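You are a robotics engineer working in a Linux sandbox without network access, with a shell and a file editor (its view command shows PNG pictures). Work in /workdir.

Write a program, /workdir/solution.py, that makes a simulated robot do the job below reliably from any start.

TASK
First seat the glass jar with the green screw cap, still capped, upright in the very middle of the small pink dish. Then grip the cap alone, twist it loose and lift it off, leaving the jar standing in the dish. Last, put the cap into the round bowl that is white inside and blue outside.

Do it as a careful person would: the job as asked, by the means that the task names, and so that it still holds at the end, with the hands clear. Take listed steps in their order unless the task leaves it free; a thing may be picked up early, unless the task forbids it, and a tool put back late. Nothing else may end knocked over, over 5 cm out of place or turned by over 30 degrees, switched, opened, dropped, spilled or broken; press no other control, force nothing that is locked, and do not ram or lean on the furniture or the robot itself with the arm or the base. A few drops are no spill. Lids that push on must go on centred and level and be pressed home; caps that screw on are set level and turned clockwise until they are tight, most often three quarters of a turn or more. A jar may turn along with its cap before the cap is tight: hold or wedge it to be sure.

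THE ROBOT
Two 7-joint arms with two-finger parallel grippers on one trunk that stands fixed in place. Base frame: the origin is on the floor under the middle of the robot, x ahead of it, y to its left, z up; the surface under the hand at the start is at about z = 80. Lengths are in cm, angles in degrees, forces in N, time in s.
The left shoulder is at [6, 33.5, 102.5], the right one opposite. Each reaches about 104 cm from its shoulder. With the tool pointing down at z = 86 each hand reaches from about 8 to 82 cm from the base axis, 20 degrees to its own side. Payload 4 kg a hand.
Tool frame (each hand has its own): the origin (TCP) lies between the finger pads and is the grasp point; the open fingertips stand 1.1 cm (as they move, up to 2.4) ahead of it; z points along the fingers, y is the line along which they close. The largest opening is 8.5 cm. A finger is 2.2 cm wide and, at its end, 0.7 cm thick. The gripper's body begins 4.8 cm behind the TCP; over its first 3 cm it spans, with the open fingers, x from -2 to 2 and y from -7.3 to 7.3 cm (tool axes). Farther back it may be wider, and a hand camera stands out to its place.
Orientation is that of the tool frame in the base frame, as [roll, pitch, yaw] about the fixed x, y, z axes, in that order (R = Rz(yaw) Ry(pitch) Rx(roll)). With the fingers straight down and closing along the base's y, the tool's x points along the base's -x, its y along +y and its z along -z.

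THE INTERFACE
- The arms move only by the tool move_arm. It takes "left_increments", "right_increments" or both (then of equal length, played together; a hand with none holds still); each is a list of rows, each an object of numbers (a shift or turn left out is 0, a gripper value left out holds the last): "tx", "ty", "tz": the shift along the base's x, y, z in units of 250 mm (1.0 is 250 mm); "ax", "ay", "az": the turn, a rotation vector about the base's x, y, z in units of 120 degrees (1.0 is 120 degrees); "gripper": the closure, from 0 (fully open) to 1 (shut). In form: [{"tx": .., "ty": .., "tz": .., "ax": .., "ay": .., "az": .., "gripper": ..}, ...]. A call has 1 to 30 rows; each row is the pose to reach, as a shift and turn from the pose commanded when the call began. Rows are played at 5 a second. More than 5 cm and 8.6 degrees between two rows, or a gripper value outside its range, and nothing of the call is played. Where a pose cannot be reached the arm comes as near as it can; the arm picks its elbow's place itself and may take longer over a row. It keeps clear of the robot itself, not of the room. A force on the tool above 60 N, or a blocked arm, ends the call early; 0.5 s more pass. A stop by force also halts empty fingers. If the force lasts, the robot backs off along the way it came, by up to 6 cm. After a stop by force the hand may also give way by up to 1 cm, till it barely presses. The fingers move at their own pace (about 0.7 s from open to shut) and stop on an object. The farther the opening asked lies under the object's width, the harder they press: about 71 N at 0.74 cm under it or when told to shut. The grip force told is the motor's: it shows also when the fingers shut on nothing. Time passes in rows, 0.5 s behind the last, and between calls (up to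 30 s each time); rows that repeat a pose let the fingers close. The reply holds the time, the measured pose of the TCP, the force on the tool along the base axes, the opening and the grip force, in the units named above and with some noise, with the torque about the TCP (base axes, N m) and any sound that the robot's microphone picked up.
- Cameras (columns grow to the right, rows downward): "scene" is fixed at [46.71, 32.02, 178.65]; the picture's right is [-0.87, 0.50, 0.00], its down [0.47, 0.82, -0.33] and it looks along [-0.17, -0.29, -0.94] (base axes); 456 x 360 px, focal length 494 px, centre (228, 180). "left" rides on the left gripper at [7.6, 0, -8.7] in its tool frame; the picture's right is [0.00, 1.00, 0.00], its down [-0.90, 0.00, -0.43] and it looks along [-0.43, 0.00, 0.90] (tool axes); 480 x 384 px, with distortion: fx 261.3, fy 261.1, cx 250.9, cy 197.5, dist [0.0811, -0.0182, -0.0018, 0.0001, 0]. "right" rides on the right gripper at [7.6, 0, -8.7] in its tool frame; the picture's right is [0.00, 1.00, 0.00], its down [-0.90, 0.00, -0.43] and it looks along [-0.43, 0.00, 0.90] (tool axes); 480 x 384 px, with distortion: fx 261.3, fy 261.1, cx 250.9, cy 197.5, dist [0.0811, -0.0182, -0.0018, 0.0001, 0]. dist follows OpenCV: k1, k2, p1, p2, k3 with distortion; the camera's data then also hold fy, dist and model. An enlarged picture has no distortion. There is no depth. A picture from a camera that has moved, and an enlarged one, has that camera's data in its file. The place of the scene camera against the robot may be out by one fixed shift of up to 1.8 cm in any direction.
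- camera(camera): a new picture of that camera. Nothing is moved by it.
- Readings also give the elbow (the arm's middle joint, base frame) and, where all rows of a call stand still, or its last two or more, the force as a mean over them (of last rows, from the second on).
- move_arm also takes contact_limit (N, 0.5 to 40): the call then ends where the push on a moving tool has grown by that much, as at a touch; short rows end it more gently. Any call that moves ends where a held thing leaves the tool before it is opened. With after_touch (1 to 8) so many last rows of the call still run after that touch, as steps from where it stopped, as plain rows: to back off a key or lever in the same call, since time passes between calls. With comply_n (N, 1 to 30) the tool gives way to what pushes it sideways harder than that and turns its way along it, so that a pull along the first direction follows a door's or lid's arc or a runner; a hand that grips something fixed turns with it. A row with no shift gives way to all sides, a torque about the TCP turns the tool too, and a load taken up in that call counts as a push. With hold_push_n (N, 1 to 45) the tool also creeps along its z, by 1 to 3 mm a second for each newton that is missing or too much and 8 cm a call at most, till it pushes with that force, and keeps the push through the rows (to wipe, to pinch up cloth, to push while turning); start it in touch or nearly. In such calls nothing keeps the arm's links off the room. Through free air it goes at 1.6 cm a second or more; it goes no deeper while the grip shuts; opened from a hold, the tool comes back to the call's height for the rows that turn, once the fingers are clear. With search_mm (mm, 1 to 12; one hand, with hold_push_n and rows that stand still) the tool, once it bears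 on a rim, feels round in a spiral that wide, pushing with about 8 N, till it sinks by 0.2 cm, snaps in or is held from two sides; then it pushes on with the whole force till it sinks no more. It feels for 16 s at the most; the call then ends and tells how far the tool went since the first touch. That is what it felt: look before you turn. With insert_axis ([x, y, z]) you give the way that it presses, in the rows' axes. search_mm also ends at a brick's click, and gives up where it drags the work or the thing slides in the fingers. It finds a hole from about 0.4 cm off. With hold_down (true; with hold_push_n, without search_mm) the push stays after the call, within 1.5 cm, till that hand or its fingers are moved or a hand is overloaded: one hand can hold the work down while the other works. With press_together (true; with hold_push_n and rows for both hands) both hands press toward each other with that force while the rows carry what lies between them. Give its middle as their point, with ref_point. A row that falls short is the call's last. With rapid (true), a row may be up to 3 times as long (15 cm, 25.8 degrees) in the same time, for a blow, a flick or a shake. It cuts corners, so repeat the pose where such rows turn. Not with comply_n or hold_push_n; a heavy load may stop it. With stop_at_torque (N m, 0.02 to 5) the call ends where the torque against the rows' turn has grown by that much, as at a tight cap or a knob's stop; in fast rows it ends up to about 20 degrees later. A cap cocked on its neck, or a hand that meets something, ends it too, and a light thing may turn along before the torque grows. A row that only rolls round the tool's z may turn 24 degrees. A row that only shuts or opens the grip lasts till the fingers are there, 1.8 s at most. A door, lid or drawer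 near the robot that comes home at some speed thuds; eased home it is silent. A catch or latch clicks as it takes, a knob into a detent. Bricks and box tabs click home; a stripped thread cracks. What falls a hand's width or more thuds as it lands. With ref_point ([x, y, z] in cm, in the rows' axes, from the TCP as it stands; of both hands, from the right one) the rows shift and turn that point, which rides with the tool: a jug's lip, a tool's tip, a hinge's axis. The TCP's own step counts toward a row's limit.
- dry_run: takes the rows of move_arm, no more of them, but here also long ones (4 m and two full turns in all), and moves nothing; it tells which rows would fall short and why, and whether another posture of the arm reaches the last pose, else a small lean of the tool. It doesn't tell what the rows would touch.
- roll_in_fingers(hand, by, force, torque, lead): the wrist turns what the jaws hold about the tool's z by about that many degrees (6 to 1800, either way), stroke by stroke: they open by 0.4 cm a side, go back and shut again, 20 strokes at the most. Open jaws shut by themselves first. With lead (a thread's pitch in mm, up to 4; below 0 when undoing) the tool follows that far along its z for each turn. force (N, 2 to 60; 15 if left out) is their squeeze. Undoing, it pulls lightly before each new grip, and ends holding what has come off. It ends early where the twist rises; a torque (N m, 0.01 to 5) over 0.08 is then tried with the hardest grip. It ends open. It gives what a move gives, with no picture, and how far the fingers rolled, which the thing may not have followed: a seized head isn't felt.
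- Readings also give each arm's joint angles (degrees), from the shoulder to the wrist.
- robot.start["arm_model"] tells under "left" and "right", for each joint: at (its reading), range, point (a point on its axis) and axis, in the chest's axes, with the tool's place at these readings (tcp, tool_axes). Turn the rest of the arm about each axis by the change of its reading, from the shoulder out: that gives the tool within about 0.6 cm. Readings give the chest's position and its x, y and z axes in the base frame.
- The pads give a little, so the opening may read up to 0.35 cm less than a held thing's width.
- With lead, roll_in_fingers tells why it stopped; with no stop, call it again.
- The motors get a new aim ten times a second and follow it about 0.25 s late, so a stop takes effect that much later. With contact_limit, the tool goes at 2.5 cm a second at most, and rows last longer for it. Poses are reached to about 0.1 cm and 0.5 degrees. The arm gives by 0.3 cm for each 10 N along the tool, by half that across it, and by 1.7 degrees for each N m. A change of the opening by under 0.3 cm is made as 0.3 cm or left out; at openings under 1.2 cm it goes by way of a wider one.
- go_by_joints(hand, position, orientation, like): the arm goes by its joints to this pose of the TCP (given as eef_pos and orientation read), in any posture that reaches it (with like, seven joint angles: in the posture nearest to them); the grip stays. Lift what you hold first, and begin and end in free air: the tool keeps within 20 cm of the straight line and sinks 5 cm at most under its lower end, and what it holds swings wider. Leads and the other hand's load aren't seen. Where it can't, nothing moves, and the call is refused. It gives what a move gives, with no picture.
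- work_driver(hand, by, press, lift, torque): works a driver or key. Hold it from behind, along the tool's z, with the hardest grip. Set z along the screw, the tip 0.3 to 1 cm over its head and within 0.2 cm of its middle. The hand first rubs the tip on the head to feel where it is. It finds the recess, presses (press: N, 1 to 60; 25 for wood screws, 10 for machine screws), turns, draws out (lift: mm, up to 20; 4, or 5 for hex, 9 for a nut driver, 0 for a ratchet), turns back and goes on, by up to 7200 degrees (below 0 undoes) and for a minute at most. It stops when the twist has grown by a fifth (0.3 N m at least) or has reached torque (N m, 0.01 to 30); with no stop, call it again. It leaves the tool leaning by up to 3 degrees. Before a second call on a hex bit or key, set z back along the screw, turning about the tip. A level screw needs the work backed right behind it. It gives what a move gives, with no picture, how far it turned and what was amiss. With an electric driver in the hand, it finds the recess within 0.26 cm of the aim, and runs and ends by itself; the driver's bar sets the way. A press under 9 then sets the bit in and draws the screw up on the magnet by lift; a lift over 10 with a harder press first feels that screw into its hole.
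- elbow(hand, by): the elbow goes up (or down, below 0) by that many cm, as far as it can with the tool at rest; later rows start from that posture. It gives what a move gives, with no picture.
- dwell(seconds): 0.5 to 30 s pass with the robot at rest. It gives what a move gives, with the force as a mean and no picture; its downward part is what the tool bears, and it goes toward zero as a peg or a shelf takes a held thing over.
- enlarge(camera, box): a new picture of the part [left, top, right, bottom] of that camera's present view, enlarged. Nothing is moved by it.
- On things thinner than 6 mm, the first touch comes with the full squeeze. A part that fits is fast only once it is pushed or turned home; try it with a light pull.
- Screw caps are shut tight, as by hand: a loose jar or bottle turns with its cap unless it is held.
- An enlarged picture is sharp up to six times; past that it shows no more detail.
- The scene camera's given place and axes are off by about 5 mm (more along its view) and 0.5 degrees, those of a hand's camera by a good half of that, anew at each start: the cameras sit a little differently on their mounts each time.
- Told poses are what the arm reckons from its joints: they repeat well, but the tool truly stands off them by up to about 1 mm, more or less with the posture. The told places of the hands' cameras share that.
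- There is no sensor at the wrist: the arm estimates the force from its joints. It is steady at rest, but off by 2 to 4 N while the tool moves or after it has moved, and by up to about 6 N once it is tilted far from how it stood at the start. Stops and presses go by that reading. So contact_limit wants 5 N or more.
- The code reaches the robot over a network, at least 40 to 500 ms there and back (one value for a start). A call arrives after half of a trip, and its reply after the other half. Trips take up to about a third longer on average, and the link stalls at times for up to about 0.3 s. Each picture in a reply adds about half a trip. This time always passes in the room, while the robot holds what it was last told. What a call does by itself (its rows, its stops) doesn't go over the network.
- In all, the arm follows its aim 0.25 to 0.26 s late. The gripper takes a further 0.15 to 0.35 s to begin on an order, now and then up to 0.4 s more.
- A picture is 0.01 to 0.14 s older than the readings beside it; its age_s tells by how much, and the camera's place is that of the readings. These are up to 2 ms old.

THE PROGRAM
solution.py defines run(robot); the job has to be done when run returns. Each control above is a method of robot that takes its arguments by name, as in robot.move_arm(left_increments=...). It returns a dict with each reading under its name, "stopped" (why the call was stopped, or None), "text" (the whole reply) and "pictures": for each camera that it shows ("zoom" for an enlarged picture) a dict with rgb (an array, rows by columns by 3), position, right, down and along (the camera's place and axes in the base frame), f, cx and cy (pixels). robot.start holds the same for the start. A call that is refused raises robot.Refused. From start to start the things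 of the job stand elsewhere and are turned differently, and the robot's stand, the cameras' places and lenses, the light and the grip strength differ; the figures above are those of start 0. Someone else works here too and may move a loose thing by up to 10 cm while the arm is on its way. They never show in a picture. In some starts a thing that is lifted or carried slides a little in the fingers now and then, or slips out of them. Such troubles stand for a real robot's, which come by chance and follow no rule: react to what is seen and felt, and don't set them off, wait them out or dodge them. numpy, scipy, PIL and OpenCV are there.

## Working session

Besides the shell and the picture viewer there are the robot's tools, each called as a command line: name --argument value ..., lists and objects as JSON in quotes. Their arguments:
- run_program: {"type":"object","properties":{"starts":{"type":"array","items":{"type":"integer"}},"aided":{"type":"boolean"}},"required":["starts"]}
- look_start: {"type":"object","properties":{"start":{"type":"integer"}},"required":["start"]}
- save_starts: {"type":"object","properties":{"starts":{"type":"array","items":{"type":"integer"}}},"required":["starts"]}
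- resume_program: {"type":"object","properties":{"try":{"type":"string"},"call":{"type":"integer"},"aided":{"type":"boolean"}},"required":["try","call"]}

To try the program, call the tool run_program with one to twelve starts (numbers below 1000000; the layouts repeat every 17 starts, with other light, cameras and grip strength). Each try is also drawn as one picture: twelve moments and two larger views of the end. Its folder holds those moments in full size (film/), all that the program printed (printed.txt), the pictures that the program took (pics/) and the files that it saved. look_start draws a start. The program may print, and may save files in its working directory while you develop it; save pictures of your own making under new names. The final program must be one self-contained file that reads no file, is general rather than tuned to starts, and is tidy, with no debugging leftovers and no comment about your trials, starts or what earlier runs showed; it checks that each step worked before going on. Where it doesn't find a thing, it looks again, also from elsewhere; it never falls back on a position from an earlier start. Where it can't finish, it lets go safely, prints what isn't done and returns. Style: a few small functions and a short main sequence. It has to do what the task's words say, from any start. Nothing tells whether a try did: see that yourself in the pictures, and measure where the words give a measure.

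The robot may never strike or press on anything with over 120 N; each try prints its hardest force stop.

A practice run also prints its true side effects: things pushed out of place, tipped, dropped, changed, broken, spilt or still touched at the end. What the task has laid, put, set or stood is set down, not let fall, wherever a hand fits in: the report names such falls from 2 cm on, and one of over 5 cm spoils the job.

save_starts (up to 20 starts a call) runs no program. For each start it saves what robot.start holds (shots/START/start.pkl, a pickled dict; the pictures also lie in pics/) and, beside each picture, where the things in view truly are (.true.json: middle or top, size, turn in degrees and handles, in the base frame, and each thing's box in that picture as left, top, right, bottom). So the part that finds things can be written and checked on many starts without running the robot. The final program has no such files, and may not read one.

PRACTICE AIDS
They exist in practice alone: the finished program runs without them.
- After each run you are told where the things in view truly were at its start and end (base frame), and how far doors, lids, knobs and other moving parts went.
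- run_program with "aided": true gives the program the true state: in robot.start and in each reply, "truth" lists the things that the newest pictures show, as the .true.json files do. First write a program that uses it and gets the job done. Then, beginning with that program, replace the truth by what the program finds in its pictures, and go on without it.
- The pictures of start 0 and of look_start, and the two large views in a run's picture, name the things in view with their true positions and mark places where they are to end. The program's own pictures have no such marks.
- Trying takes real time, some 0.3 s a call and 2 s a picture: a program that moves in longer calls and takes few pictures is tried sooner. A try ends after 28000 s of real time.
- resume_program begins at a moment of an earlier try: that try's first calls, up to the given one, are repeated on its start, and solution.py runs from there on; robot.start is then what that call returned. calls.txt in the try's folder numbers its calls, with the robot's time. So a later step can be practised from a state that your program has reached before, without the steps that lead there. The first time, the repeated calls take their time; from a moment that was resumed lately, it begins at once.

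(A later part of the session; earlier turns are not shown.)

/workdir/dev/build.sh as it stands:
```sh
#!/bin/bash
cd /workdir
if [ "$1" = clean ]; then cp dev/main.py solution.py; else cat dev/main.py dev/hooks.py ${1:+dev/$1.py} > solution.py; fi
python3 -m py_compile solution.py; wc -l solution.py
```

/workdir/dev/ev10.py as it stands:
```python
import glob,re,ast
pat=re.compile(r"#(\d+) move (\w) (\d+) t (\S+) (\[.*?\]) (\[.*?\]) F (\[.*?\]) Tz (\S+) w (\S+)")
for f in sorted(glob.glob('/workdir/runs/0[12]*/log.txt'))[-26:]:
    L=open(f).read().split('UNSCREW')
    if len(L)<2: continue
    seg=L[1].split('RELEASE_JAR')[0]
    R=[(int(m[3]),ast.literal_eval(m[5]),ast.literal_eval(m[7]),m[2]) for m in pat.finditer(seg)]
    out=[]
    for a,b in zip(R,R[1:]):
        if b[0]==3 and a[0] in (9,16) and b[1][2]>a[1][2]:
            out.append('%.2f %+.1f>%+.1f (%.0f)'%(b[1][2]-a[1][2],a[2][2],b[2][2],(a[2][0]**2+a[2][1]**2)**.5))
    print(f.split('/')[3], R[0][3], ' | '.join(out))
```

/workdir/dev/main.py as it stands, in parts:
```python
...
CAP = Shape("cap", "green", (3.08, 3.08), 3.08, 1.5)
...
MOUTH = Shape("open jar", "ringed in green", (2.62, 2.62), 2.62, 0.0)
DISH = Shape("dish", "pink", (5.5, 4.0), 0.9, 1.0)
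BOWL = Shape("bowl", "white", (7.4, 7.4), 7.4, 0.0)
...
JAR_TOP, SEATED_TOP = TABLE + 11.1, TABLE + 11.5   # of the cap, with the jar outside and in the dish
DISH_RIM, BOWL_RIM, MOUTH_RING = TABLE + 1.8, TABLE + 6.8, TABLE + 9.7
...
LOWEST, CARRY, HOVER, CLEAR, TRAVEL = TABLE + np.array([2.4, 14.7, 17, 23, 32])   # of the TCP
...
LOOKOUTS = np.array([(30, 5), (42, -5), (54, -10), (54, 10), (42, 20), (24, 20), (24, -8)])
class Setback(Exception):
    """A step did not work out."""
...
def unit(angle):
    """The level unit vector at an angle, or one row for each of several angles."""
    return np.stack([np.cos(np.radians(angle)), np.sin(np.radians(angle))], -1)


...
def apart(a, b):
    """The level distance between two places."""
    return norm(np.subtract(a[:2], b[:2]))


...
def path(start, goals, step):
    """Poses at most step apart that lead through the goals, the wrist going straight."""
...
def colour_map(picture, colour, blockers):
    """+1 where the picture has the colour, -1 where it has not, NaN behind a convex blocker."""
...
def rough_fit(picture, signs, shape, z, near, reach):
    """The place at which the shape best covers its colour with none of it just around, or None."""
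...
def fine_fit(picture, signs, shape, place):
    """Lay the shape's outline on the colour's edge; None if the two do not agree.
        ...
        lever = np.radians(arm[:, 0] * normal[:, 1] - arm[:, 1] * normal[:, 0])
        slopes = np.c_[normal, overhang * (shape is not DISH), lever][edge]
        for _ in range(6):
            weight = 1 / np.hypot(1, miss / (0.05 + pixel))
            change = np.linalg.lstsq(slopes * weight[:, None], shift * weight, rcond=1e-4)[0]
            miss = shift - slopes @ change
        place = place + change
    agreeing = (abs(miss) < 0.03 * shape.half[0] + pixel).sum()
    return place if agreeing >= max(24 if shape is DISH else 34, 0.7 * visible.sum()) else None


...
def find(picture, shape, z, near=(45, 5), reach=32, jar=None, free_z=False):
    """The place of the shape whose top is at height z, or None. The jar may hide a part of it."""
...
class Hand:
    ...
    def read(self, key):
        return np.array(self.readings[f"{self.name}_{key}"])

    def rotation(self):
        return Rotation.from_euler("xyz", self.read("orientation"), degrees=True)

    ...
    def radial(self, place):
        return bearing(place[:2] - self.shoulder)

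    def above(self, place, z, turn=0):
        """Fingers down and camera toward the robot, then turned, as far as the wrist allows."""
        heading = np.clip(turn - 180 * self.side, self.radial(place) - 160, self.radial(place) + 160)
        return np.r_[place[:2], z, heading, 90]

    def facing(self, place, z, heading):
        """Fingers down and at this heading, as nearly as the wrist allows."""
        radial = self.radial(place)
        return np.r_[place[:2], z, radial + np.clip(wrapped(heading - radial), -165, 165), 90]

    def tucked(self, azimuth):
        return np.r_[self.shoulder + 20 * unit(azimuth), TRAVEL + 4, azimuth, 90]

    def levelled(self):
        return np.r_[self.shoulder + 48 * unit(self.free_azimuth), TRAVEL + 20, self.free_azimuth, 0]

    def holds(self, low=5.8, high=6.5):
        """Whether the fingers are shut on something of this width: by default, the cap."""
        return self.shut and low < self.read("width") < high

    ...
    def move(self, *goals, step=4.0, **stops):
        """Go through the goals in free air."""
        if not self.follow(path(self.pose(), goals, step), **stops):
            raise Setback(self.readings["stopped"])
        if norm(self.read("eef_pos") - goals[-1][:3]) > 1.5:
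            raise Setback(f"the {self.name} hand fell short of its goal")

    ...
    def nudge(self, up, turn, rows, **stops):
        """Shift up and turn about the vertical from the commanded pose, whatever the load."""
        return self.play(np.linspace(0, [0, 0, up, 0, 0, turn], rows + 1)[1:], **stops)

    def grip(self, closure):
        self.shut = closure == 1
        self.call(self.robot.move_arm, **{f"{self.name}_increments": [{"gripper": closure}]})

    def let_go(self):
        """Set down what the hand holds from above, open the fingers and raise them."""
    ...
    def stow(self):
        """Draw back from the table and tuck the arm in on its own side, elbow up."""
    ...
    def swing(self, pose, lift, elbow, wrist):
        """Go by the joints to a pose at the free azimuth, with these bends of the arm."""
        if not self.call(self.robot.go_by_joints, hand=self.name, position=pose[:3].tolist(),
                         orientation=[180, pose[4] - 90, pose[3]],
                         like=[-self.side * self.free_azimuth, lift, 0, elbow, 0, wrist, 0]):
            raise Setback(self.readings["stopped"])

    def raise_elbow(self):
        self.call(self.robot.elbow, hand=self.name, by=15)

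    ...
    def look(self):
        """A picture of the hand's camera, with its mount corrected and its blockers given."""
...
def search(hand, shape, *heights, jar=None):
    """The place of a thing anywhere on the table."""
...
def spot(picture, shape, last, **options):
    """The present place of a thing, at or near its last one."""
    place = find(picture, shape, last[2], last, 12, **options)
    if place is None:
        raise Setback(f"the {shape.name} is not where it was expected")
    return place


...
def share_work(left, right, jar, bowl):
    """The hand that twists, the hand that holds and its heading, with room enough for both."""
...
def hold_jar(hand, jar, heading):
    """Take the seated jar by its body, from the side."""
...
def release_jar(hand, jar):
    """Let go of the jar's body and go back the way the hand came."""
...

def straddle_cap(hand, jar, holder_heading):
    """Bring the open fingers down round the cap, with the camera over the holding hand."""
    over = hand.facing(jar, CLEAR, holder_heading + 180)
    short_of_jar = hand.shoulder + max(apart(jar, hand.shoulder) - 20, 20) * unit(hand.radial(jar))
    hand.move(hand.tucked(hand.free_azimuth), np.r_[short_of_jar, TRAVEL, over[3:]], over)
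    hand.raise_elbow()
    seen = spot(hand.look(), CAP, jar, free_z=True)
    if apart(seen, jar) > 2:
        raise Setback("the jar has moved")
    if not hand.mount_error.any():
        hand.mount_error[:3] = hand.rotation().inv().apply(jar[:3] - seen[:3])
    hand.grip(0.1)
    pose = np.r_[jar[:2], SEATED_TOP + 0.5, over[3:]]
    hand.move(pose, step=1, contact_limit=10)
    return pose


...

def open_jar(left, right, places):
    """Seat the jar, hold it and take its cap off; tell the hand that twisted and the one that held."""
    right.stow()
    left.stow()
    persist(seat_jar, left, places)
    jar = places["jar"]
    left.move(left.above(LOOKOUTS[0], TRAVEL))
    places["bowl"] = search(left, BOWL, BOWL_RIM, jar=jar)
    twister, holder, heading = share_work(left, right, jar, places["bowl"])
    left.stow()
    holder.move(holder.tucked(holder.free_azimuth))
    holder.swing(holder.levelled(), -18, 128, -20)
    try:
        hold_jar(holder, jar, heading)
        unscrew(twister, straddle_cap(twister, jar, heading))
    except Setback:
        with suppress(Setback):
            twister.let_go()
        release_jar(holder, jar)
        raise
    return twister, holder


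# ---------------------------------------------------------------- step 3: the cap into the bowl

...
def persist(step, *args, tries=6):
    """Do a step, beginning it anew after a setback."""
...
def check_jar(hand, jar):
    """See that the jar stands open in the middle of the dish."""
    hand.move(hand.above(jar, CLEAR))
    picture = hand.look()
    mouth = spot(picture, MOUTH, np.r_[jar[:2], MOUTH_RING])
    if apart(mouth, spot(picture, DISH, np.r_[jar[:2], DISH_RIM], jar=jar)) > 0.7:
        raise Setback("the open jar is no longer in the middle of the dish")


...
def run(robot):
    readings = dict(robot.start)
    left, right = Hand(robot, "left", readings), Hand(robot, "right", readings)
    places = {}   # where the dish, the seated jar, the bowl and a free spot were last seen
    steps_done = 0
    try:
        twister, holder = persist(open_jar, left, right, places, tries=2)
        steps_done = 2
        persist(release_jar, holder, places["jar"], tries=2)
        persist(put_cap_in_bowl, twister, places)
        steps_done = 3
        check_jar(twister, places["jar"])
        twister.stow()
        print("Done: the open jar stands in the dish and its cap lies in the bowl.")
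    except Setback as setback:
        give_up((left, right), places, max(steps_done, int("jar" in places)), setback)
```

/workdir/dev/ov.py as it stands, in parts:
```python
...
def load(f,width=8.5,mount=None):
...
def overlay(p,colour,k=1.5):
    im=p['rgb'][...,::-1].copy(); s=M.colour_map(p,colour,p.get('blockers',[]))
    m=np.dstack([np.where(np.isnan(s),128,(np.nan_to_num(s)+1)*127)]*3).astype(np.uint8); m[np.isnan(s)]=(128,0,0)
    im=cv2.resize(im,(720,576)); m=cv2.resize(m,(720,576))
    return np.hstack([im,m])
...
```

```bash
cd /workdir; python3 - <<'EOF'
s=open('dev/main.py').read()
def rep(a,b):
    global s
    assert s.count(a)==1,a
    s=s.replace(a,b)
i=s.index('def straddle_cap('); j=s.index('# ---------------------------------------------------------------- step 3')
s=s[:i]+'''def seat_and_hold_jar(left, right, places):
    """Seat the jar and take it by its body; tell the hand that is to twist and the one that holds."""
    right.stow()
    left.stow()
    persist(seat_jar, left, places)
    jar = places["jar"]
    left.move(left.above(LOOKOUTS[0], TRAVEL))
    places["bowl"] = search(left, BOWL, BOWL_RIM, jar=jar)
    twister, holder, heading = share_work(left, right, jar, places["bowl"])
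    left.stow()
    holder.move(holder.tucked(holder.free_azimuth))
    holder.swing(holder.levelled(), -18, 128, -20)
    try:
        hold_jar(holder, jar, heading)
    except Setback:
        release_jar(holder, jar)
        raise
    return twister, holder


def come_over_jar(hand, jar, holder):
    """Bring the open hand over the held jar, with its camera over the holding hand."""
    over = hand.facing(jar, CLEAR, holder.pose()[3] + 180)
    if apart(hand.pose(), jar) < 5:
        hand.let_go()
        hand.move(over)
    else:
        short_of_jar = hand.shoulder + max(apart(jar, hand.shoulder) - 20, 20) * unit(hand.radial(jar))
        hand.move(hand.tucked(hand.free_azimuth), np.r_[short_of_jar, TRAVEL, over[3:]], over)
    hand.raise_elbow()


def unscrew(hand, pose):
    """Turn the cap anticlockwise stroke by stroke, till a light pull lifts it off."""
    for stroke in range(8):
        hand.move(pose + [0, 0, 0.04 * stroke, -36, 0], step=4.4)
        hand.grip(1)
        if not hand.holds():
            raise Setback("the fingers missed the cap")
        hand.nudge(0.05, 72, 9 if stroke else 16)
        pose[:2] = hand.pose()[:2]   # the cap draws the hand toward its axis
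        hand.nudge(0.9, 0, 4)
        off = hand.read("force")[2] > -6 and hand.nudge(3, 0, 8, contact_limit=10)
        if not hand.holds():
            raise Setback("the cap slipped out of the fingers")
        if off:
            hand.nudge(0, -36, 6)
            return
        hand.nudge(-0.8, 0, 3)
        hand.grip(0.1)
    raise Setback("the cap does not come off")


def take_cap_off(hand, jar, holder):
    """Grip the cap of the held jar, twist it loose and lift it off, unless the jar is open already."""
    come_over_jar(hand, jar, holder)
    picture = hand.look()
    if find(picture, MOUTH, MOUTH_RING, jar, 2) is not None:
        return
    if not hand.mount_error.any():   # the jar's known place sets this hand's camera right
        seen = spot(picture, CAP, jar, free_z=True)
        hand.mount_error[:3] = hand.rotation().inv().apply(jar[:3] - seen[:3])
        picture = hand.look()
    pose = np.r_[spot(picture, CAP, jar)[:2], SEATED_TOP + 0.5, hand.pose()[3], 90]
    hand.grip(0.1)
    hand.move(pose, step=1, contact_limit=10)
    unscrew(hand, pose)


'''+s[j:]
rep('''    hand.move(hand.above(jar, CLEAR))
    picture = hand.look()
    mouth = spot(picture, MOUTH, np.r_[jar[:2], MOUTH_RING])
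    if apart(mouth, spot(picture, DISH, np.r_[jar[:2], DISH_RIM], jar=jar)) > 0.7:
        raise Setback("the open jar is no longer in the middle of the dish")
''','''    for turn in (0, 50, -50):
        hand.move(hand.above(jar, CLEAR, turn))
        picture = hand.look()
        mouth, dish = find(picture, MOUTH, MOUTH_RING), find(picture, DISH, DISH_RIM, jar=jar)
        if mouth is not None and dish is not None and apart(mouth, dish) < 0.7:
            return
    raise Setback("the open jar is not to be seen in the middle of the dish")
''')
rep('''        twister, holder = persist(open_jar, left, right, places, tries=2)
        steps_done = 2
        persist(release_jar, holder, places["jar"], tries=2)
''','''        twister, holder = persist(seat_and_hold_jar, left, right, places, tries=2)
        try:
            persist(take_cap_off, twister, places["jar"], holder, tries=3)
            steps_done = 2
        finally:
            persist(release_jar, holder, places["jar"], tries=2)
''')
rep('''        mouth, dish = find(picture, MOUTH, MOUTH_RING), find(picture, DISH, DISH_RIM, jar=jar)
''','''        mouth = find(picture, MOUTH, MOUTH_RING, jar, 12)
        dish = find(picture, DISH, DISH_RIM, jar, 12, jar=jar)
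''')
open('dev/main.py','w').write(s)
h=open('dev/hooks.py').read()
h=h.replace('straddle_cap','take_cap_off').replace('open_jar','seat_and_hold_jar')
open('dev/hooks.py','w').write(h)
EOF
dev/build.sh; cat dev/sum.py
```

```text
865 solution.py
import sys,re,glob,numpy as np
for run in sorted(sum([glob.glob('/workdir/runs/'+a+'*') for a in sys.argv[1:]],[])):
    try: L=open(run+'/log.txt').read().split('\n')
    except FileNotFoundError: print(run,'no log'); continue
    ph='';ev=[];low=[];none=[];n=0;t=0;F=0;strokes=0
    for l in L:
        if re.match('[A-Z_]+ ',l):
            ph=l.split()[0]
            if ph=='HOLD_JAR': ev.append('hold %s %s'%(l.split()[1],l.split()[-1]))
        m=re.match(r'  #(\d+) (\w+) ([lr]) (\d+) t ([\d.]+) (\[.*?\]) (\[.*?\]) F (\[.*?\]).* w ([\d.]+) q (\[.*?\]) e (\[.*?\]) (.*)',l)
        if m:
            n=m[1];t=m[5];f=np.abs(eval(m[8])).max()
            if f>12: ev.append('#%s F%s %s'%(n,m[8],ph))
            if m[12].strip():
                if 'changed by' in m[12]:
                    if ph=='LOWER_INTO_DISH': low.append(eval(m[6])[2])
                    else: ev.append('#%s touch %s z%.1f'%(n,ph,eval(m[6])[2]))
                else: ev.append('#%s %s %s'%(n,ph,m[12][:110]))
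        if l.startswith('!!') and (not ev or l.split(None,4)[4][:60] not in ev[-1]): ev.append('#%s !! '%n+l.split(None,3)[3][:90])
        if 'REFUSED' in l or 'Error' in l: ev.append(l[:150])
        if l.endswith('None'): none.append(l.split()[1]+'@'+ph[:6])
        if 'mount' in l: mount=l.strip()
    print(run.split('/')[-1],'calls',n,'t',t,'low',low,'| none:',' '.join(none))
    for e in ev: print('     ',e)
```

run_program --starts '[1014,2002,1017]' --aided true

```text
start 1014: the program ran to its end; ended at 230 s after 113 calls; force stops 0; side effects: none; picture: runs/043_start1014/film.png
truly, at the start (base frame, cm): mint jar middle [53.2, 5.8, 85.4], turned 174.0 degrees; jewellery dish top [44.0, 19.6, 80.3], turned -10.0 degrees; lid middle [53.2, 5.8, 90.4], turned 174.0 degrees; cereal bowl top [34.4, 1.8, 80.8], turned 20.0 degrees; calculator divide key middle [43.7, 32.9, 82.4], slid to -0.0 (shut 0.0, open 0.2); calculator times key middle [40.5, 32.9, 82.4], slid to -0.0 (shut 0.0, open 0.2); calculator nine key middle [43.7, 36.3, 82.4], slid to -0.0 (shut 0.0, open 0.2); calculator six key middle [40.5, 36.3, 82.4], slid to -0.0 (shut 0.0, open 0.2); calculator minus key middle [37.3, 32.9, 82.4], slid to -0.0 (shut 0.0, open 0.2); calculator eight key middle [43.7, 39.7, 82.4], slid to -0.0 (shut 0.0, open 0.2); calculator three key middle [37.3, 36.3, 82.4], slid to -0.0 (shut 0.0, open 0.2); calculator five key middle [40.5, 39.7, 82.4], slid to -0.0 (shut 0.0, open 0.2); cereal bowl middle [34.4, 1.8, 83.4], turned 20.0 degrees; calculator plus key middle [34.1, 32.9, 82.4], slid to -0.0 (shut 0.0, open 0.2); calculator middle [42.0, 38.0, 81.1], turned -90.0 degrees; calculator two key middle [37.3, 39.7, 82.4],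 slid to -0.0 (shut 0.0, open 0.2)
truly, at the end (base frame, cm): mint jar middle [44.1, 19.4, 85.8], turned 173.0 degrees; lid middle [34.6, 1.7, 81.5], turned 110.0 degrees; cereal bowl top [34.4, 1.8, 80.8], turned 20.0 degrees; arcade game right button middle [38.5, -36.5, 88.2], slid to -0.0 (shut 0.0, open 0.3); arcade game left button middle [38.5, -32.0, 88.2], slid to -0.0 (shut 0.0, open 0.3); arcade game start button middle [38.5, -44.0, 88.2], slid to -0.0 (shut 0.0, open 0.3); arcade game middle [47.5, -42.0, 101.3], turned -90.0 degrees; arcade game fire button middle [38.5, -51.5, 88.2], slid to -0.0 (shut 0.0, open 0.3); calculator clear key middle [34.1, 43.1, 82.4], slid to -0.0 (shut 0.0, open 0.2); calculator zero key middle [34.1, 39.7, 82.4], slid to -0.0 (shut 0.0, open 0.2); calculator equals key middle [34.1, 36.3, 82.4], slid to -0.0 (shut 0.0, open 0.2); arcade game switch middle [32.0, -52.0, 83.7], turned to -0.0 degrees (shut 0.0, open 50.0); calculator one key middle [37.3, 43.1, 82.4], slid to -0.0 (shut 0.0, open 0.2); calculator two key middle [37.3, 39.7, 82.4], slid to -0.0 (shut 0.0, open 0.2); calculator plus key middle [34.1, 32.9, 82.4], slid to -0.0 (shut 0.0, open 0.2); calculator three key middle [37.3, 36.3, 82.4], slid to -0.0 (shut 0.0, open 0.2)
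truly, parts that move: calculator divide key slides from 0 (shut) to 2 (open) mm: -0 at the start, -0 to -0 on the way, -0 at the end; calculator times key slides from 0 (shut) to 2 (open) mm: -0 at the start, -0 to -0 on the way, -0 at the end; calculator nine key slides from 0 (shut) to 2 (open) mm: -0 at the start, -0 to -0 on the way, -0 at the end; calculator six key slides from 0 (shut) to 2 (open) mm: -0 at the start, -0 to -0 on the way, -0 at the end; calculator minus key slides from 0 (shut) to 2 (open) mm: -0 at the start, -0 to -0 on the way, -0 at the end; calculator eight key slides from 0 (shut) to 2 (open) mm: -0 at the start, -0 to -0 on the way, -0 at the end; calculator three key slides from 0 (shut) to 2 (open) mm: -0 at the start, -0 to -0 on the way, -0 at the end; calculator five key slides from 0 (shut) to 2 (open) mm: -0 at the start, -0 to -0 on the way, -0 at the end
Done: the open jar stands in the dish and its cap lies in the bowl.

start 2002: the program ran to its end; ended at 264 s after 116 calls; force stops 0; side effects: none; picture: runs/043_start2002/film.png
truly, at the start (base frame, cm): mint jar middle [30.8, -6.6, 85.4], turned 113.0 degrees; jewellery dish top [56.1, 9.8, 80.3], turned -160.0 degrees; lid middle [30.8, -6.6, 90.4], turned 113.0 degrees; cereal bowl top [48.7, -6.8, 80.8], turned -99.0 degrees; arcade game left button middle [38.5, -32.0, 88.2], slid to -0.0 (shut 0.0, open 0.3); arcade game right button middle [38.5, -36.5, 88.2], slid to -0.0 (shut 0.0, open 0.3); arcade game middle [47.5, -42.0, 101.3], turned -90.0 degrees; calculator divide key middle [43.7, 32.9, 82.4], slid to -0.0 (shut 0.0, open 0.2); jewellery dish middle [56.1, 9.8, 80.9], turned -160.0 degrees; calculator times key middle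 [40.5, 32.9, 82.4], slid to -0.0 (shut 0.0, open 0.2); calculator nine key middle [43.7, 36.3, 82.4], slid to -0.0 (shut 0.0, open 0.2); cereal bowl middle [48.7, -6.8, 83.4], turned -99.0 degrees; arcade game start button middle [38.5, -44.0, 88.2], slid to -0.0 (shut 0.0, open 0.3); calculator minus key middle [37.3, 32.9, 82.4], slid to -0.0 (shut 0.0, open 0.2); calculator six key middle [40.5, 36.3, 82.4], slid to -0.0 (shut 0.0, open 0.2); calculator eight key middle [43.7, 39.7, 82.4], slid to -0.0 (shut 0.0, open 0.2)
truly, at the end (base frame, cm): mint jar middle [55.9, 9.9, 85.8], turned 130.0 degrees; lid middle [48.8, -6.9, 81.5], turned 68.0 degrees; cereal bowl top [48.7, -6.8, 80.8], turned -99.0 degrees; arcade game right button middle [38.5, -36.5, 88.2], slid to -0.0 (shut 0.0, open 0.3); arcade game left button middle [38.5, -32.0, 88.2], slid to -0.0 (shut 0.0, open 0.3); arcade game start button middle [38.5, -44.0, 88.2], slid to -0.0 (shut 0.0, open 0.3); arcade game middle [47.5, -42.0, 101.3], turned -90.0 degrees; arcade game fire button middle [38.5, -51.5, 88.2], slid to -0.0 (shut 0.0, open 0.3); calculator clear key middle [34.1, 43.1, 82.4], slid to -0.0 (shut 0.0, open 0.2); calculator zero key middle [34.1, 39.7, 82.4], slid to -0.0 (shut 0.0, open 0.2); calculator equals key middle [34.1, 36.3, 82.4], slid to -0.0 (shut 0.0, open 0.2); arcade game switch middle [32.0, -52.0, 83.7], turned to -0.0 degrees (shut 0.0, open 50.0); calculator one key middle [37.3, 43.1, 82.4], slid to -0.0 (shut 0.0, open 0.2); calculator two key middle [37.3, 39.7, 82.4], slid to -0.0 (shut 0.0, open 0.2); calculator plus key middle [34.1, 32.9, 82.4], slid to -0.0 (shut 0.0, open 0.2); calculator three key middle [37.3, 36.3, 82.4], slid to -0.0 (shut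 0.0, open 0.2)
truly, parts that move: arcade game left button slides from 0 (shut) to 3 (open) mm: -0 at the start, -0 to -0 on the way, -0 at the end; arcade game right button slides from 0 (shut) to 3 (open) mm: -0 at the start, -0 to -0 on the way, -0 at the end; calculator divide key slides from 0 (shut) to 2 (open) mm: -0 at the start, -0 to -0 on the way, -0 at the end; calculator times key slides from 0 (shut) to 2 (open) mm: -0 at the start, -0 to -0 on the way, -0 at the end; calculator nine key slides from 0 (shut) to 2 (open) mm: -0 at the start, -0 to -0 on the way, -0 at the end; arcade game start button slides from 0 (shut) to 3 (open) mm: -0 at the start, -0 to -0 on the way, -0 at the end; calculator minus key slides from 0 (shut) to 2 (open) mm: -0 at the start, -0 to -0 on the way, -0 at the end; calculator six key slides from 0 (shut) to 2 (open) mm: -0 at the start, -0 to -0 on the way, -0 at the end
Done: the open jar stands in the dish and its cap lies in the bowl.

start 1017: the program ran to its end; ended at 274 s after 130 calls; force stops 0; side effects: none; picture: runs/043_start1017/film.png
truly, at the start (base frame, cm): mint jar middle [31.1, -1.3, 85.4], turned 87.0 degrees; jewellery dish top [53.4, 4.3, 80.3], turned -78.0 degrees; lid middle [31.1, -1.3, 90.4], turned 87.0 degrees; cereal bowl top [61.5, -14.5, 80.8], turned -118.0 degrees; arcade game left button middle [38.5, -37.0, 88.2], slid to -0.0 (shut 0.0, open 0.3); arcade game middle [47.5, -47.0, 101.3], turned -90.0 degrees; cereal bowl middle [61.5, -14.5, 83.4], turned -118.0 degrees; arcade game right button middle [38.5, -41.5, 88.2], slid to -0.0 (shut 0.0, open 0.3); calculator divide key middle [43.7, 27.9, 82.4], slid to -0.0 (shut 0.0, open 0.2);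 calculator times key middle [40.5, 27.9, 82.4], slid to -0.0 (shut 0.0, open 0.2); calculator minus key middle [37.3, 27.9, 82.4], slid to -0.0 (shut 0.0, open 0.2); calculator plus key middle [34.1, 27.9, 82.4], slid to -0.0 (shut 0.0, open 0.2); calculator nine key middle [43.7, 31.3, 82.4], slid to -0.0 (shut 0.0, open 0.2); calculator six key middle [40.5, 31.3, 82.4], slid to -0.0 (shut 0.0, open 0.2); jewellery dish middle [53.4, 4.3, 80.9], turned -78.0 degrees; calculator three key middle [37.3, 31.3, 82.4], slid to -0.0 (shut 0.0, open 0.2)
truly, at the end (base frame, cm): mint jar middle [53.3, 4.2, 85.8], turned -171.0 degrees; lid middle [61.8, -14.7, 81.5], turned 124.0 degrees; cereal bowl top [61.5, -14.5, 80.8], turned -118.0 degrees; arcade game left button middle [38.5, -37.0, 88.2], slid to -0.0 (shut 0.0, open 0.3); arcade game right button middle [38.5, -41.5, 88.2], slid to -0.0 (shut 0.0, open 0.3); arcade game start button middle [38.5, -49.0, 88.2], slid to -0.0 (shut 0.0, open 0.3); arcade game middle [47.5, -47.0, 101.3], turned -90.0 degrees; calculator clear key middle [34.1, 38.1, 82.4], slid to -0.0 (shut 0.0, open 0.2); calculator zero key middle [34.1, 34.7, 82.4], slid to -0.0 (shut 0.0, open 0.2); arcade game fire button middle [38.5, -56.5, 88.2], slid to -0.0 (shut 0.0, open 0.3); calculator one key middle [37.3, 38.1, 82.4], slid to -0.0 (shut 0.0, open 0.2); calculator equals key middle [34.1, 31.3, 82.4], slid to -0.0 (shut 0.0, open 0.2); calculator two key middle [37.3, 34.7, 82.4], slid to -0.0 (shut 0.0, open 0.2); calculator four key middle [40.5, 38.1, 82.4], slid to -0.0 (shut 0.0, open 0.2); calculator three key middle [37.3, 31.3, 82.4], slid to -0.0 (shut 0.0, open 0.2); calculator plus key middle [34.1, 27.9, 82.4],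 slid to -0.0 (shut 0.0, open 0.2)
truly, parts that move: arcade game left button slides from 0 (shut) to 3 (open) mm: -0 at the start, -0 to -0 on the way, -0 at the end; arcade game right button slides from 0 (shut) to 3 (open) mm: -0 at the start, -0 to -0 on the way, -0 at the end; calculator divide key slides from 0 (shut) to 2 (open) mm: -0 at the start, -0 to -0 on the way, -0 at the end; calculator times key slides from 0 (shut) to 2 (open) mm: -0 at the start, -0 to -0 on the way, -0 at the end; calculator minus key slides from 0 (shut) to 2 (open) mm: -0 at the start, -0 to -0 on the way, -0 at the end; calculator plus key slides from 0 (shut) to 2 (open) mm: -0 at the start, -0 to -0 on the way, -0 at the end; calculator nine key slides from 0 (shut) to 2 (open) mm: -0 at the start, -0 to -0 on the way, -0 at the end; calculator six key slides from 0 (shut) to 2 (open) mm: -0 at the start, -0 to -0 on the way, -0 at the end
Done: the open jar stands in the dish and its cap lies in the bowl.
```

```bash
cd /workdir; python3 dev/sum.py 043; sed -i "s#runs/0\[12\]\*/log#runs/04[3-9]*/log#; s/b\[0\]==3/b[0]==4/" dev/ev10.py; python3 dev/ev10.py; sed -n '/TAKE_CAP_OFF/,/RELEASE_JAR/p' runs/043_start1014/log.txt | cut -c1-190
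```

```text
043_start1014 calls 113 t 230.3 low [91.79] | none: open@TAKE_C
      hold left -66
      #71 F[-1.5, 0.9, -12.6] UNSCREW
043_start1017 calls 130 t 273.7 low [91.92] | none: bowl@SEARCH bowl@SEARCH bowl@SEARCH bowl@SEARCH bowl@SEARCH bowl@SEARCH bowl@SEARCH bowl@SEARCH open@TAKE_C
      hold left -66
043_start2002 calls 116 t 264.1 low [91.9] | none: open@TAKE_C
      hold left -66
043_start1014 r 0.26 +0.9>-12.6 (3) | 0.14 +2.3>-7.4 (3) | 0.28 +4.1>-11.4 (1) | 0.87 +1.2>+0.0 (1)
043_start1017 r 0.32 +2.5>-10.1 (2) | 0.40 +0.2>-11.5 (3) | 0.30 +2.7>-9.2 (1) | 0.74 +2.7>-0.2 (1)
043_start2002 r 0.39 +2.1>-10.7 (4) | 0.21 +2.2>-9.7 (1) | 0.29 +2.1>-10.8 (1) | 0.78 +1.9>-0.5 (2)
TAKE_CAP_OFF right [44.02 19.6  91.5   0.  ] left
  #61 move r 20 t 122.5 [22.47, -10.31, 114.66] [179.8, 0.1, 74.9] F [0.7, 0.7, 0.5] Tz 0.05 w 8.52 q [55, -5, 1, 92, 0, 92, 21] e [5, -36, 144]  
  #62 move r 16 t 127.0 [44.0, 19.53, 103.1] [-179.9, 0.0, 113.9] F [1.6, 0.7, -0.3] Tz -0.03 w 8.52 q [54, 55, 0, 22, 0, 103, 60] e [27, -6, 127]  
  #63 elbo r 0 t 127.9 [43.99, 19.54, 103.07] [-179.9, 0.0, 113.9] F [1.5, 0.8, -0.3] Tz -0.02 w 8.52 q [54, 55, 0, 22, 0, 103, 60] e [27, -6, 127]  
  #64 cam right TRUE jar [44.1, 19.4, 85.8] y173.0 t0 | lid [44.1, 19.4, 90.8] y173.0 t0 | dish [44.0, 19.5, 80.9] y-11.0 t0
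     find open jar 89.7 -> None
     find cap 91.5 -> [43.99 19.69 91.25  0.  ]
  #65 cam right TRUE jar [44.1, 19.4, 85.8] y173.0 t0 | lid [44.1, 19.4, 90.8] y173.0 t0 | dish [44.0, 19.5, 80.9] y-11.0 t0
     find cap 91.5 -> [44.03 19.57 91.5   0.  ]
  #66 move r 1 t 130.0 [43.96, 19.63, 102.99] [-179.9, 0.0, 113.9] F [0.7, 1.0, 0.1] Tz 0.03 w 7.71 q [54, 55, 0, 22, 0, 103, 60] e [27, -6, 127]  
  #67 move r 11 t 134.9 [44.01, 19.55, 91.97] [-179.8, 0.1, 114.0] F [-0.2, -0.5, 0.0] Tz 0.05 w 7.71 q [54, 54, 0, 45, 0, 82, 60] e [26, -6, 128]  
UNSCREW right [ 44.03  19.57  92.   113.9   90.  ]
  #68 move r 5 t 136.5 [44.09, 19.52, 92.04] [180.0, -0.2, 77.8] F [0.7, -0.1, 0.8] Tz -0.01 w 7.71 q [57, 53, 8, 46, -7, 81, 27] e [25, -5, 128]  
  #69 move r 1 t 138.3 [44.08, 19.54, 92.08] [-179.8, -0.2, 77.9] F [-1.7, 0.6, 1.6] Tz 0.01 w 6.09 q [57, 53, 8, 46, -7, 82, 27] e [25, -5, 128]  
  #70 move r 16 t 142.1 [44.0, 19.47, 92.14] [-179.4, -0.3, 150.1] F [-2.2, 1.3, 0.9] Tz 0.11 w 6.09 q [52, 54, -7, 44, 6, 83, 94] e [28, -7, 127]  
  #71 move r 4 t 143.4 [44.0, 19.51, 92.4] [-179.3, -0.2, 150.1] F [-1.5, 0.9, -12.6] Tz 0.03 w 6.09 q [52, 54, -7, 43, 6, 84, 94] e [28, -7, 127]  
  #72 move r 3 t 144.6 [44.01, 19.5, 92.18] [-179.4, -0.3, 150.1] F [-2.3, -1.2, -3.5] Tz 0.05 w 6.09 q [52, 54, -7, 43, 6, 83, 94] e [28, -7, 127]  
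  #73 move r 1 t 146.7 [43.98, 19.5, 92.17] [-178.9, -0.3, 150.0] F [0.9, 0.1, -0.1] Tz 0.1 w 7.68 q [52, 55, -7, 42, 6, 84, 94] e [28, -6, 127]  
  #74 move r 9 t 149.1 [44.14, 19.57, 92.06] [178.7, 0.3, 77.6] F [-0.1, 0.4, 0.0] Tz 0.07 w 7.68 q [57, 53, 7, 46, -4, 81, 25] e [25, -5, 128]  
  #75 move r 1 t 150.9 [44.06, 19.56, 92.1] [179.0, 0.3, 77.8] F [-2.9, 1.5, 0.7] Tz -0.02 w 6.12 q [57, 53, 7, 45, -4, 82, 26] e [25, -5, 128]  
  #76 move r 9 t 153.3 [43.98, 19.52, 92.19] [179.1, 0.0, 149.7] F [-3.1, 0.0, 2.3] Tz 0.07 w 6.12 q [51, 53, -7, 47, 6, 80, 93] e [27, -7, 128]  
  #77 move r 4 t 154.6 [44.0, 19.45, 92.33] [179.4, 0.0, 150.0] F [-3.5, 1.3, -7.4] Tz 0.12 w 6.12 q [51, 53, -8, 46, 6, 81, 93] e [27, -7, 128]  
  #78 move r 3 t 155.8 [43.97, 19.47, 92.18] [179.1, 0.0, 150.0] F [-3.0, 0.1, 0.7] Tz 0.04 w 6.12 q [51, 53, -8, 47, 6, 80, 93] e [27, -7, 128]  
  #79 move r 1 t 156.9 [44.07, 19.49, 92.18] [178.8, 0.4, 150.0] F [0.2, -0.2, 0.6] Tz -0.01 w 7.68 q [51, 52, -8, 47, 6, 79, 93] e [27, -7, 128]  
  #80 move r 9 t 159.4 [44.01, 19.55, 92.1] [180.0, 0.0, 77.8] F [1.5, 0.2, -0.2] Tz 0.08 w 7.68 q [56, 53, 6, 45, -4, 82, 26] e [25, -5, 128]  
  #81 move r 1 t 161.2 [44.02, 19.53, 92.14] [-179.9, 0.0, 77.8] F [0.9, 0.0, -0.1] Tz 0.1 w 6.12 q [56, 53, 5, 45, -4, 82, 26] e [25, -5, 128]  
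  #82 move r 9 t 163.7 [43.96, 19.5, 92.25] [-179.9, -0.2, 149.8] F [-1.2, -0.8, 4.1] Tz 0.11 w 6.12 q [51, 54, -7, 45, 6, 82, 93] e [28, -7, 127]  
  #83 move r 4 t 165.0 [43.99, 19.5, 92.53] [-179.8, -0.2, 149.7] F [-1.9, 0.3, -11.4] Tz 0.0 w 6.12 q [52, 54, -7, 44, 6, 83, 93] e [28, -7, 127]  
  #84 move r 3 t 166.4 [43.98, 19.53, 92.24] [-179.4, -0.3, 149.7] F [-2.3, -3.8, -1.1] Tz 0.05 w 6.12 q [51, 54, -8, 43, 6, 83, 93] e [28, -7, 127]  
  #85 move r 1 t 168.9 [43.95, 19.51, 92.25] [-179.4, -0.3, 149.7] F [0.4, 1.3, 0.5] Tz 0.04 w 7.68 q [51, 54, -8, 44, 6, 83, 93] e [28, -7, 127]  
  #86 move r 9 t 171.2 [43.98, 19.55, 92.15] [179.6, -0.1, 77.9] F [-0.3, -0.3, 0.6] Tz 0.09 w 7.68 q [56, 53, 6, 46, -4, 81, 26] e [25, -5, 128]  
  #87 move r 1 t 173.1 [44.02, 19.51, 92.15] [179.7, -0.1, 78.0] F [-0.3, -0.3, 0.4] Tz 0.08 w 6.03 q [56, 53, 6, 46, -4, 81, 26] e [25, -5, 128]  
  #88 move r 9 t 175.4 [44.01, 19.52, 92.22] [179.5, 0.0, 149.9] F [-1.4, 0.4, 1.2] Tz 0.04 w 6.03 q [51, 53, -8, 46, 6, 81, 93] e [27, -7, 128]  
  #89 move r 4 t 176.8 [44.04, 19.57, 93.09] [179.4, 0.0, 149.8] F [-0.3, 0.4, 0.0] Tz 0.06 w 6.03 q [51, 53, -8, 45, 6, 82, 93] e [27, -7, 128]  
  #90 move r 8 t 178.9 [44.04, 19.53, 96.07] [179.4, 0.0, 149.8] F [-0.2, 1.2, 0.2] Tz 0.06 w 6.03 q [52, 52, -8, 40, 6, 87, 93] e [27, -7, 128]  
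  #91 move r 6 t 180.7 [44.05, 19.55, 96.03] [179.6, -0.1, 113.9] F [0.0, 1.1, 0.5] Tz 0.03 w 6.03 q [54, 52, -2, 40, 2, 87, 59] e [26, -7, 128]  
RELEASE_JAR left [44.02 19.6  91.5   0.  ]
```

```bash
cd /workdir; grep -n -E "SEARCH|find bowl|cam (left|right|scene)|^[A-Z_]+ " runs/043_start1017/log.txt | cut -c1-100 | grep -B2 -A1 "find bowl" | grep -v "^--" | cut -c1-90 | sed 's/TRUE.*//' | head -80; ls runs/043_start1017/pics | grep png | tr '\n' ' '
```

```text
42:SEARCH left bowl 86.8
43:  #26 cam left 
44:     find bowl 86.8 -> None
45:  #27 cam scene 
46:     find bowl 86.8 -> None
48:  #29 cam left 
49:     find bowl 86.8 -> None
51:  #31 cam left 
52:     find bowl 86.8 -> None
54:  #33 cam left 
55:     find bowl 86.8 -> [ 61.67 -14.8   86.8   -0.  ]
57:  #35 cam left 
91:SEARCH left bowl 86.8
92:  #57 cam left 
93:     find bowl 86.8 -> None
94:  #58 cam scene 
95:     find bowl 86.8 -> None
97:  #60 cam left 
98:     find bowl 86.8 -> None
100:  #62 cam left 
101:     find bowl 86.8 -> None
103:  #64 cam left 
104:     find bowl 86.8 -> [ 61.65 -14.79  86.8   -0.  ]
112:HOLD_JAR left [53.3   4.35 91.5   0.  ] -66
168:SEARCH right bowl 86.8
169:  #117 cam right 
170:     find bowl 86.8 -> [ 61.6  -14.46  86.8   -0.  ]
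176:  #123 cam right 
178:SEARCH right bowl 86.8
179:  #124 cam right 
180:     find bowl 86.8 -> [ 61.56 -14.55  86.8   -0.  ]
181:CHECK_JAR right [53.3   4.35 91.5   0.  ]
000_left.png 000_right.png 000_scene.png 017_left.png 020_left.png 022_left.png 025_left.png 027_left.png 030_left.png 032_left.png 033_left.png 034_left.png 035_scene.png 037_left.png 039_left.png 042_left.png 045_left.png 048_left.png 051_left.png 055_left.png 063_left.png 069_left.png 074_left.png 075_scene.png 077_left.png 079_left.png 081_left.png 093_left.png 096_left.png 103_right.png 104_right.png 146_right.png 153_right.png 154_right.png 156_right.png 
```

```bash
cd /workdir/runs/043_start1017/pics; python3 - <<'EOF'
import cv2,numpy as np
ims=[cv2.resize(cv2.imread(f),(480,384)) for f in ('035_scene.png','037_left.png','039_left.png','042_left.png')]
cv2.imwrite('/workdir/dev/a.png',np.vstack([np.hstack(ims[:2]),np.hstack(ims[2:])]))
EOF
```

```text
(no output)
```

View /workdir/dev/a.png

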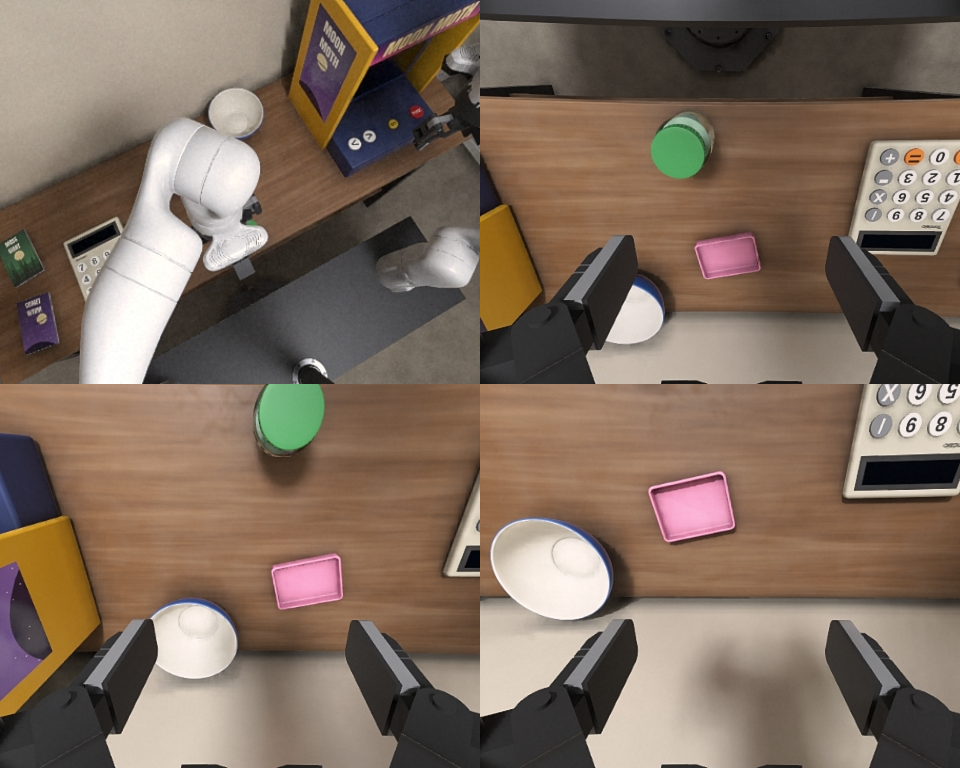

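```bash
cd /workdir; sed 's/^    return place if agreeing/    print("vis",visible.sum(),"edge",edge.sum(),"agree",agreeing,place.round(1))\n    return place if agreeing/' dev/main.py > /tmp/main_dbg.py; cat > /tmp/t.py <<'EOF'
import sys; sys.path.insert(0,'/workdir/dev'); sys.path.insert(0,'/tmp')
from ov import *
import main_dbg as D
o=[]
for f in ('035_scene.png','039_left.png','042_left.png'):
    p=load('/workdir/runs/043_start1017/pics/'+f)
    s=M.colour_map(p,'white',p.get('blockers',[])); r=M.rough_fit(p,s,M.BOWL,M.BOWL_RIM,np.array([45.,5]),32); print(f,r, r is not None and D.fine_fit(p,s,D.BOWL,r))
    o.append(cv2.resize(overlay(p,'white'),None,fx=.65,fy=.65))
cv2.imwrite('/workdir/dev/a.png',np.vstack(o))
EOF
python3 /tmp/t.py; cat dev/ev9.py; ls shots | wc -l
```

```text
vis 120 edge 79 agree 79 [ 61.7 -13.8  87.2  -0. ]
035_scene.png [ 61.75 -14.    86.8    0.  ] None
vis 48 edge 39 agree 39 [73.8  8.6 84.4  0. ]
039_left.png [71.75  7.75 86.8   0.  ] [7.37775373e+01 8.63772440e+00 8.43859172e+01 2.31884247e-18]
vis 112 edge 90 agree 90 [ 61.1 -14.4  87.   -0. ]
042_left.png [ 61.  -14.5  86.8   0. ] [ 6.10657290e+01 -1.44357743e+01  8.70443988e+01 -9.15613333e-19]
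import os; os.environ['OMP_NUM_THREADS']=os.environ['OPENBLAS_NUM_THREADS']='1'
import ov, main as M, numpy as np, glob, cv2, re, pickle, sys
from multiprocessing import Pool
cv2.setNumThreads(1)
BOWLS={}
for r in sorted(glob.glob('/workdir/runs/0[12][089]_start*')):
    try: m=re.search(r'bowl \[([-\d.]+), ([-\d.]+), 83',open(r+'/log.txt').read())
    except FileNotFoundError: continue
    if m: BOWLS.setdefault(int(r.split('start')[1])%17,(float(m[1]),float(m[2])))
def feats(p,b):
    rgb=cv2.GaussianBlur(p['rgb'].astype(np.float32),(0,0),0.7)+4; L=np.log(rgb)
    signs=M.colour_map(p,'white',p.get('blockers',[]))
    pixel=np.linalg.norm(p['position']-b[:3])/p['f']; u=M.unit(np.arange(0,360,3.))
    xy=b[:2]+u[:,None]*(7.4+np.array([-1,1])*(0.15+2*pixel))[None,:,None]
    s=M.sample(p,signs,xy,b[2]); l=M.sample(p,np.ascontiguousarray(L[...,2]),xy,b[2])
    sharp=int(((s[:,0]>0)&(s[:,1]<0)&(l[:,0]-l[:,1]>0.3)).sum())
    hull=np.zeros(signs.shape,np.uint8); cv2.fillConvexPoly(hull,cv2.convexHull(M.to_pixels(p,M.cylinder(b,8,(86.8,84))).astype(np.int32)),1)
    blue=((L[...,2]-L[...,0]>0.15)&(L[...,2]>L[...,1])&(hull>0)).sum()*pixel**2
    return sharp,round(float(blue),1)
def one(f):
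    lay=int(re.search(r'start(\d+)',f)[1])%17
    p=ov.load(f); b=M.find(p,M.BOWL,86.8)
    if b is None: return None
    return f,round(M.apart(b,BOWLS[lay]),1),feats(p,b),b
if __name__=='__main__':
    F=[f for r in ('018','019','020','025','026','036') for f in sorted(glob.glob('/workdir/runs/%s_*/pics/*.png'%r))]
    R=[r for r in Pool().map(one,F,8) if r]
    pickle.dump(R,open('ev9.pkl','wb'))
    T=np.array([r[2] for r in R if r[1]<3]); print(len(BOWLS),len(F),'true',len(T),'sharp pct',np.percentile(T[:,0],[0,1,5,25,50]),'blue pct',np.percentile(T[:,1],[0,5,10,25,50]))
    for r in R:
        if r[1]>=3: print(r[0][14:],r[1],r[2],r[3].round(1))
34
```

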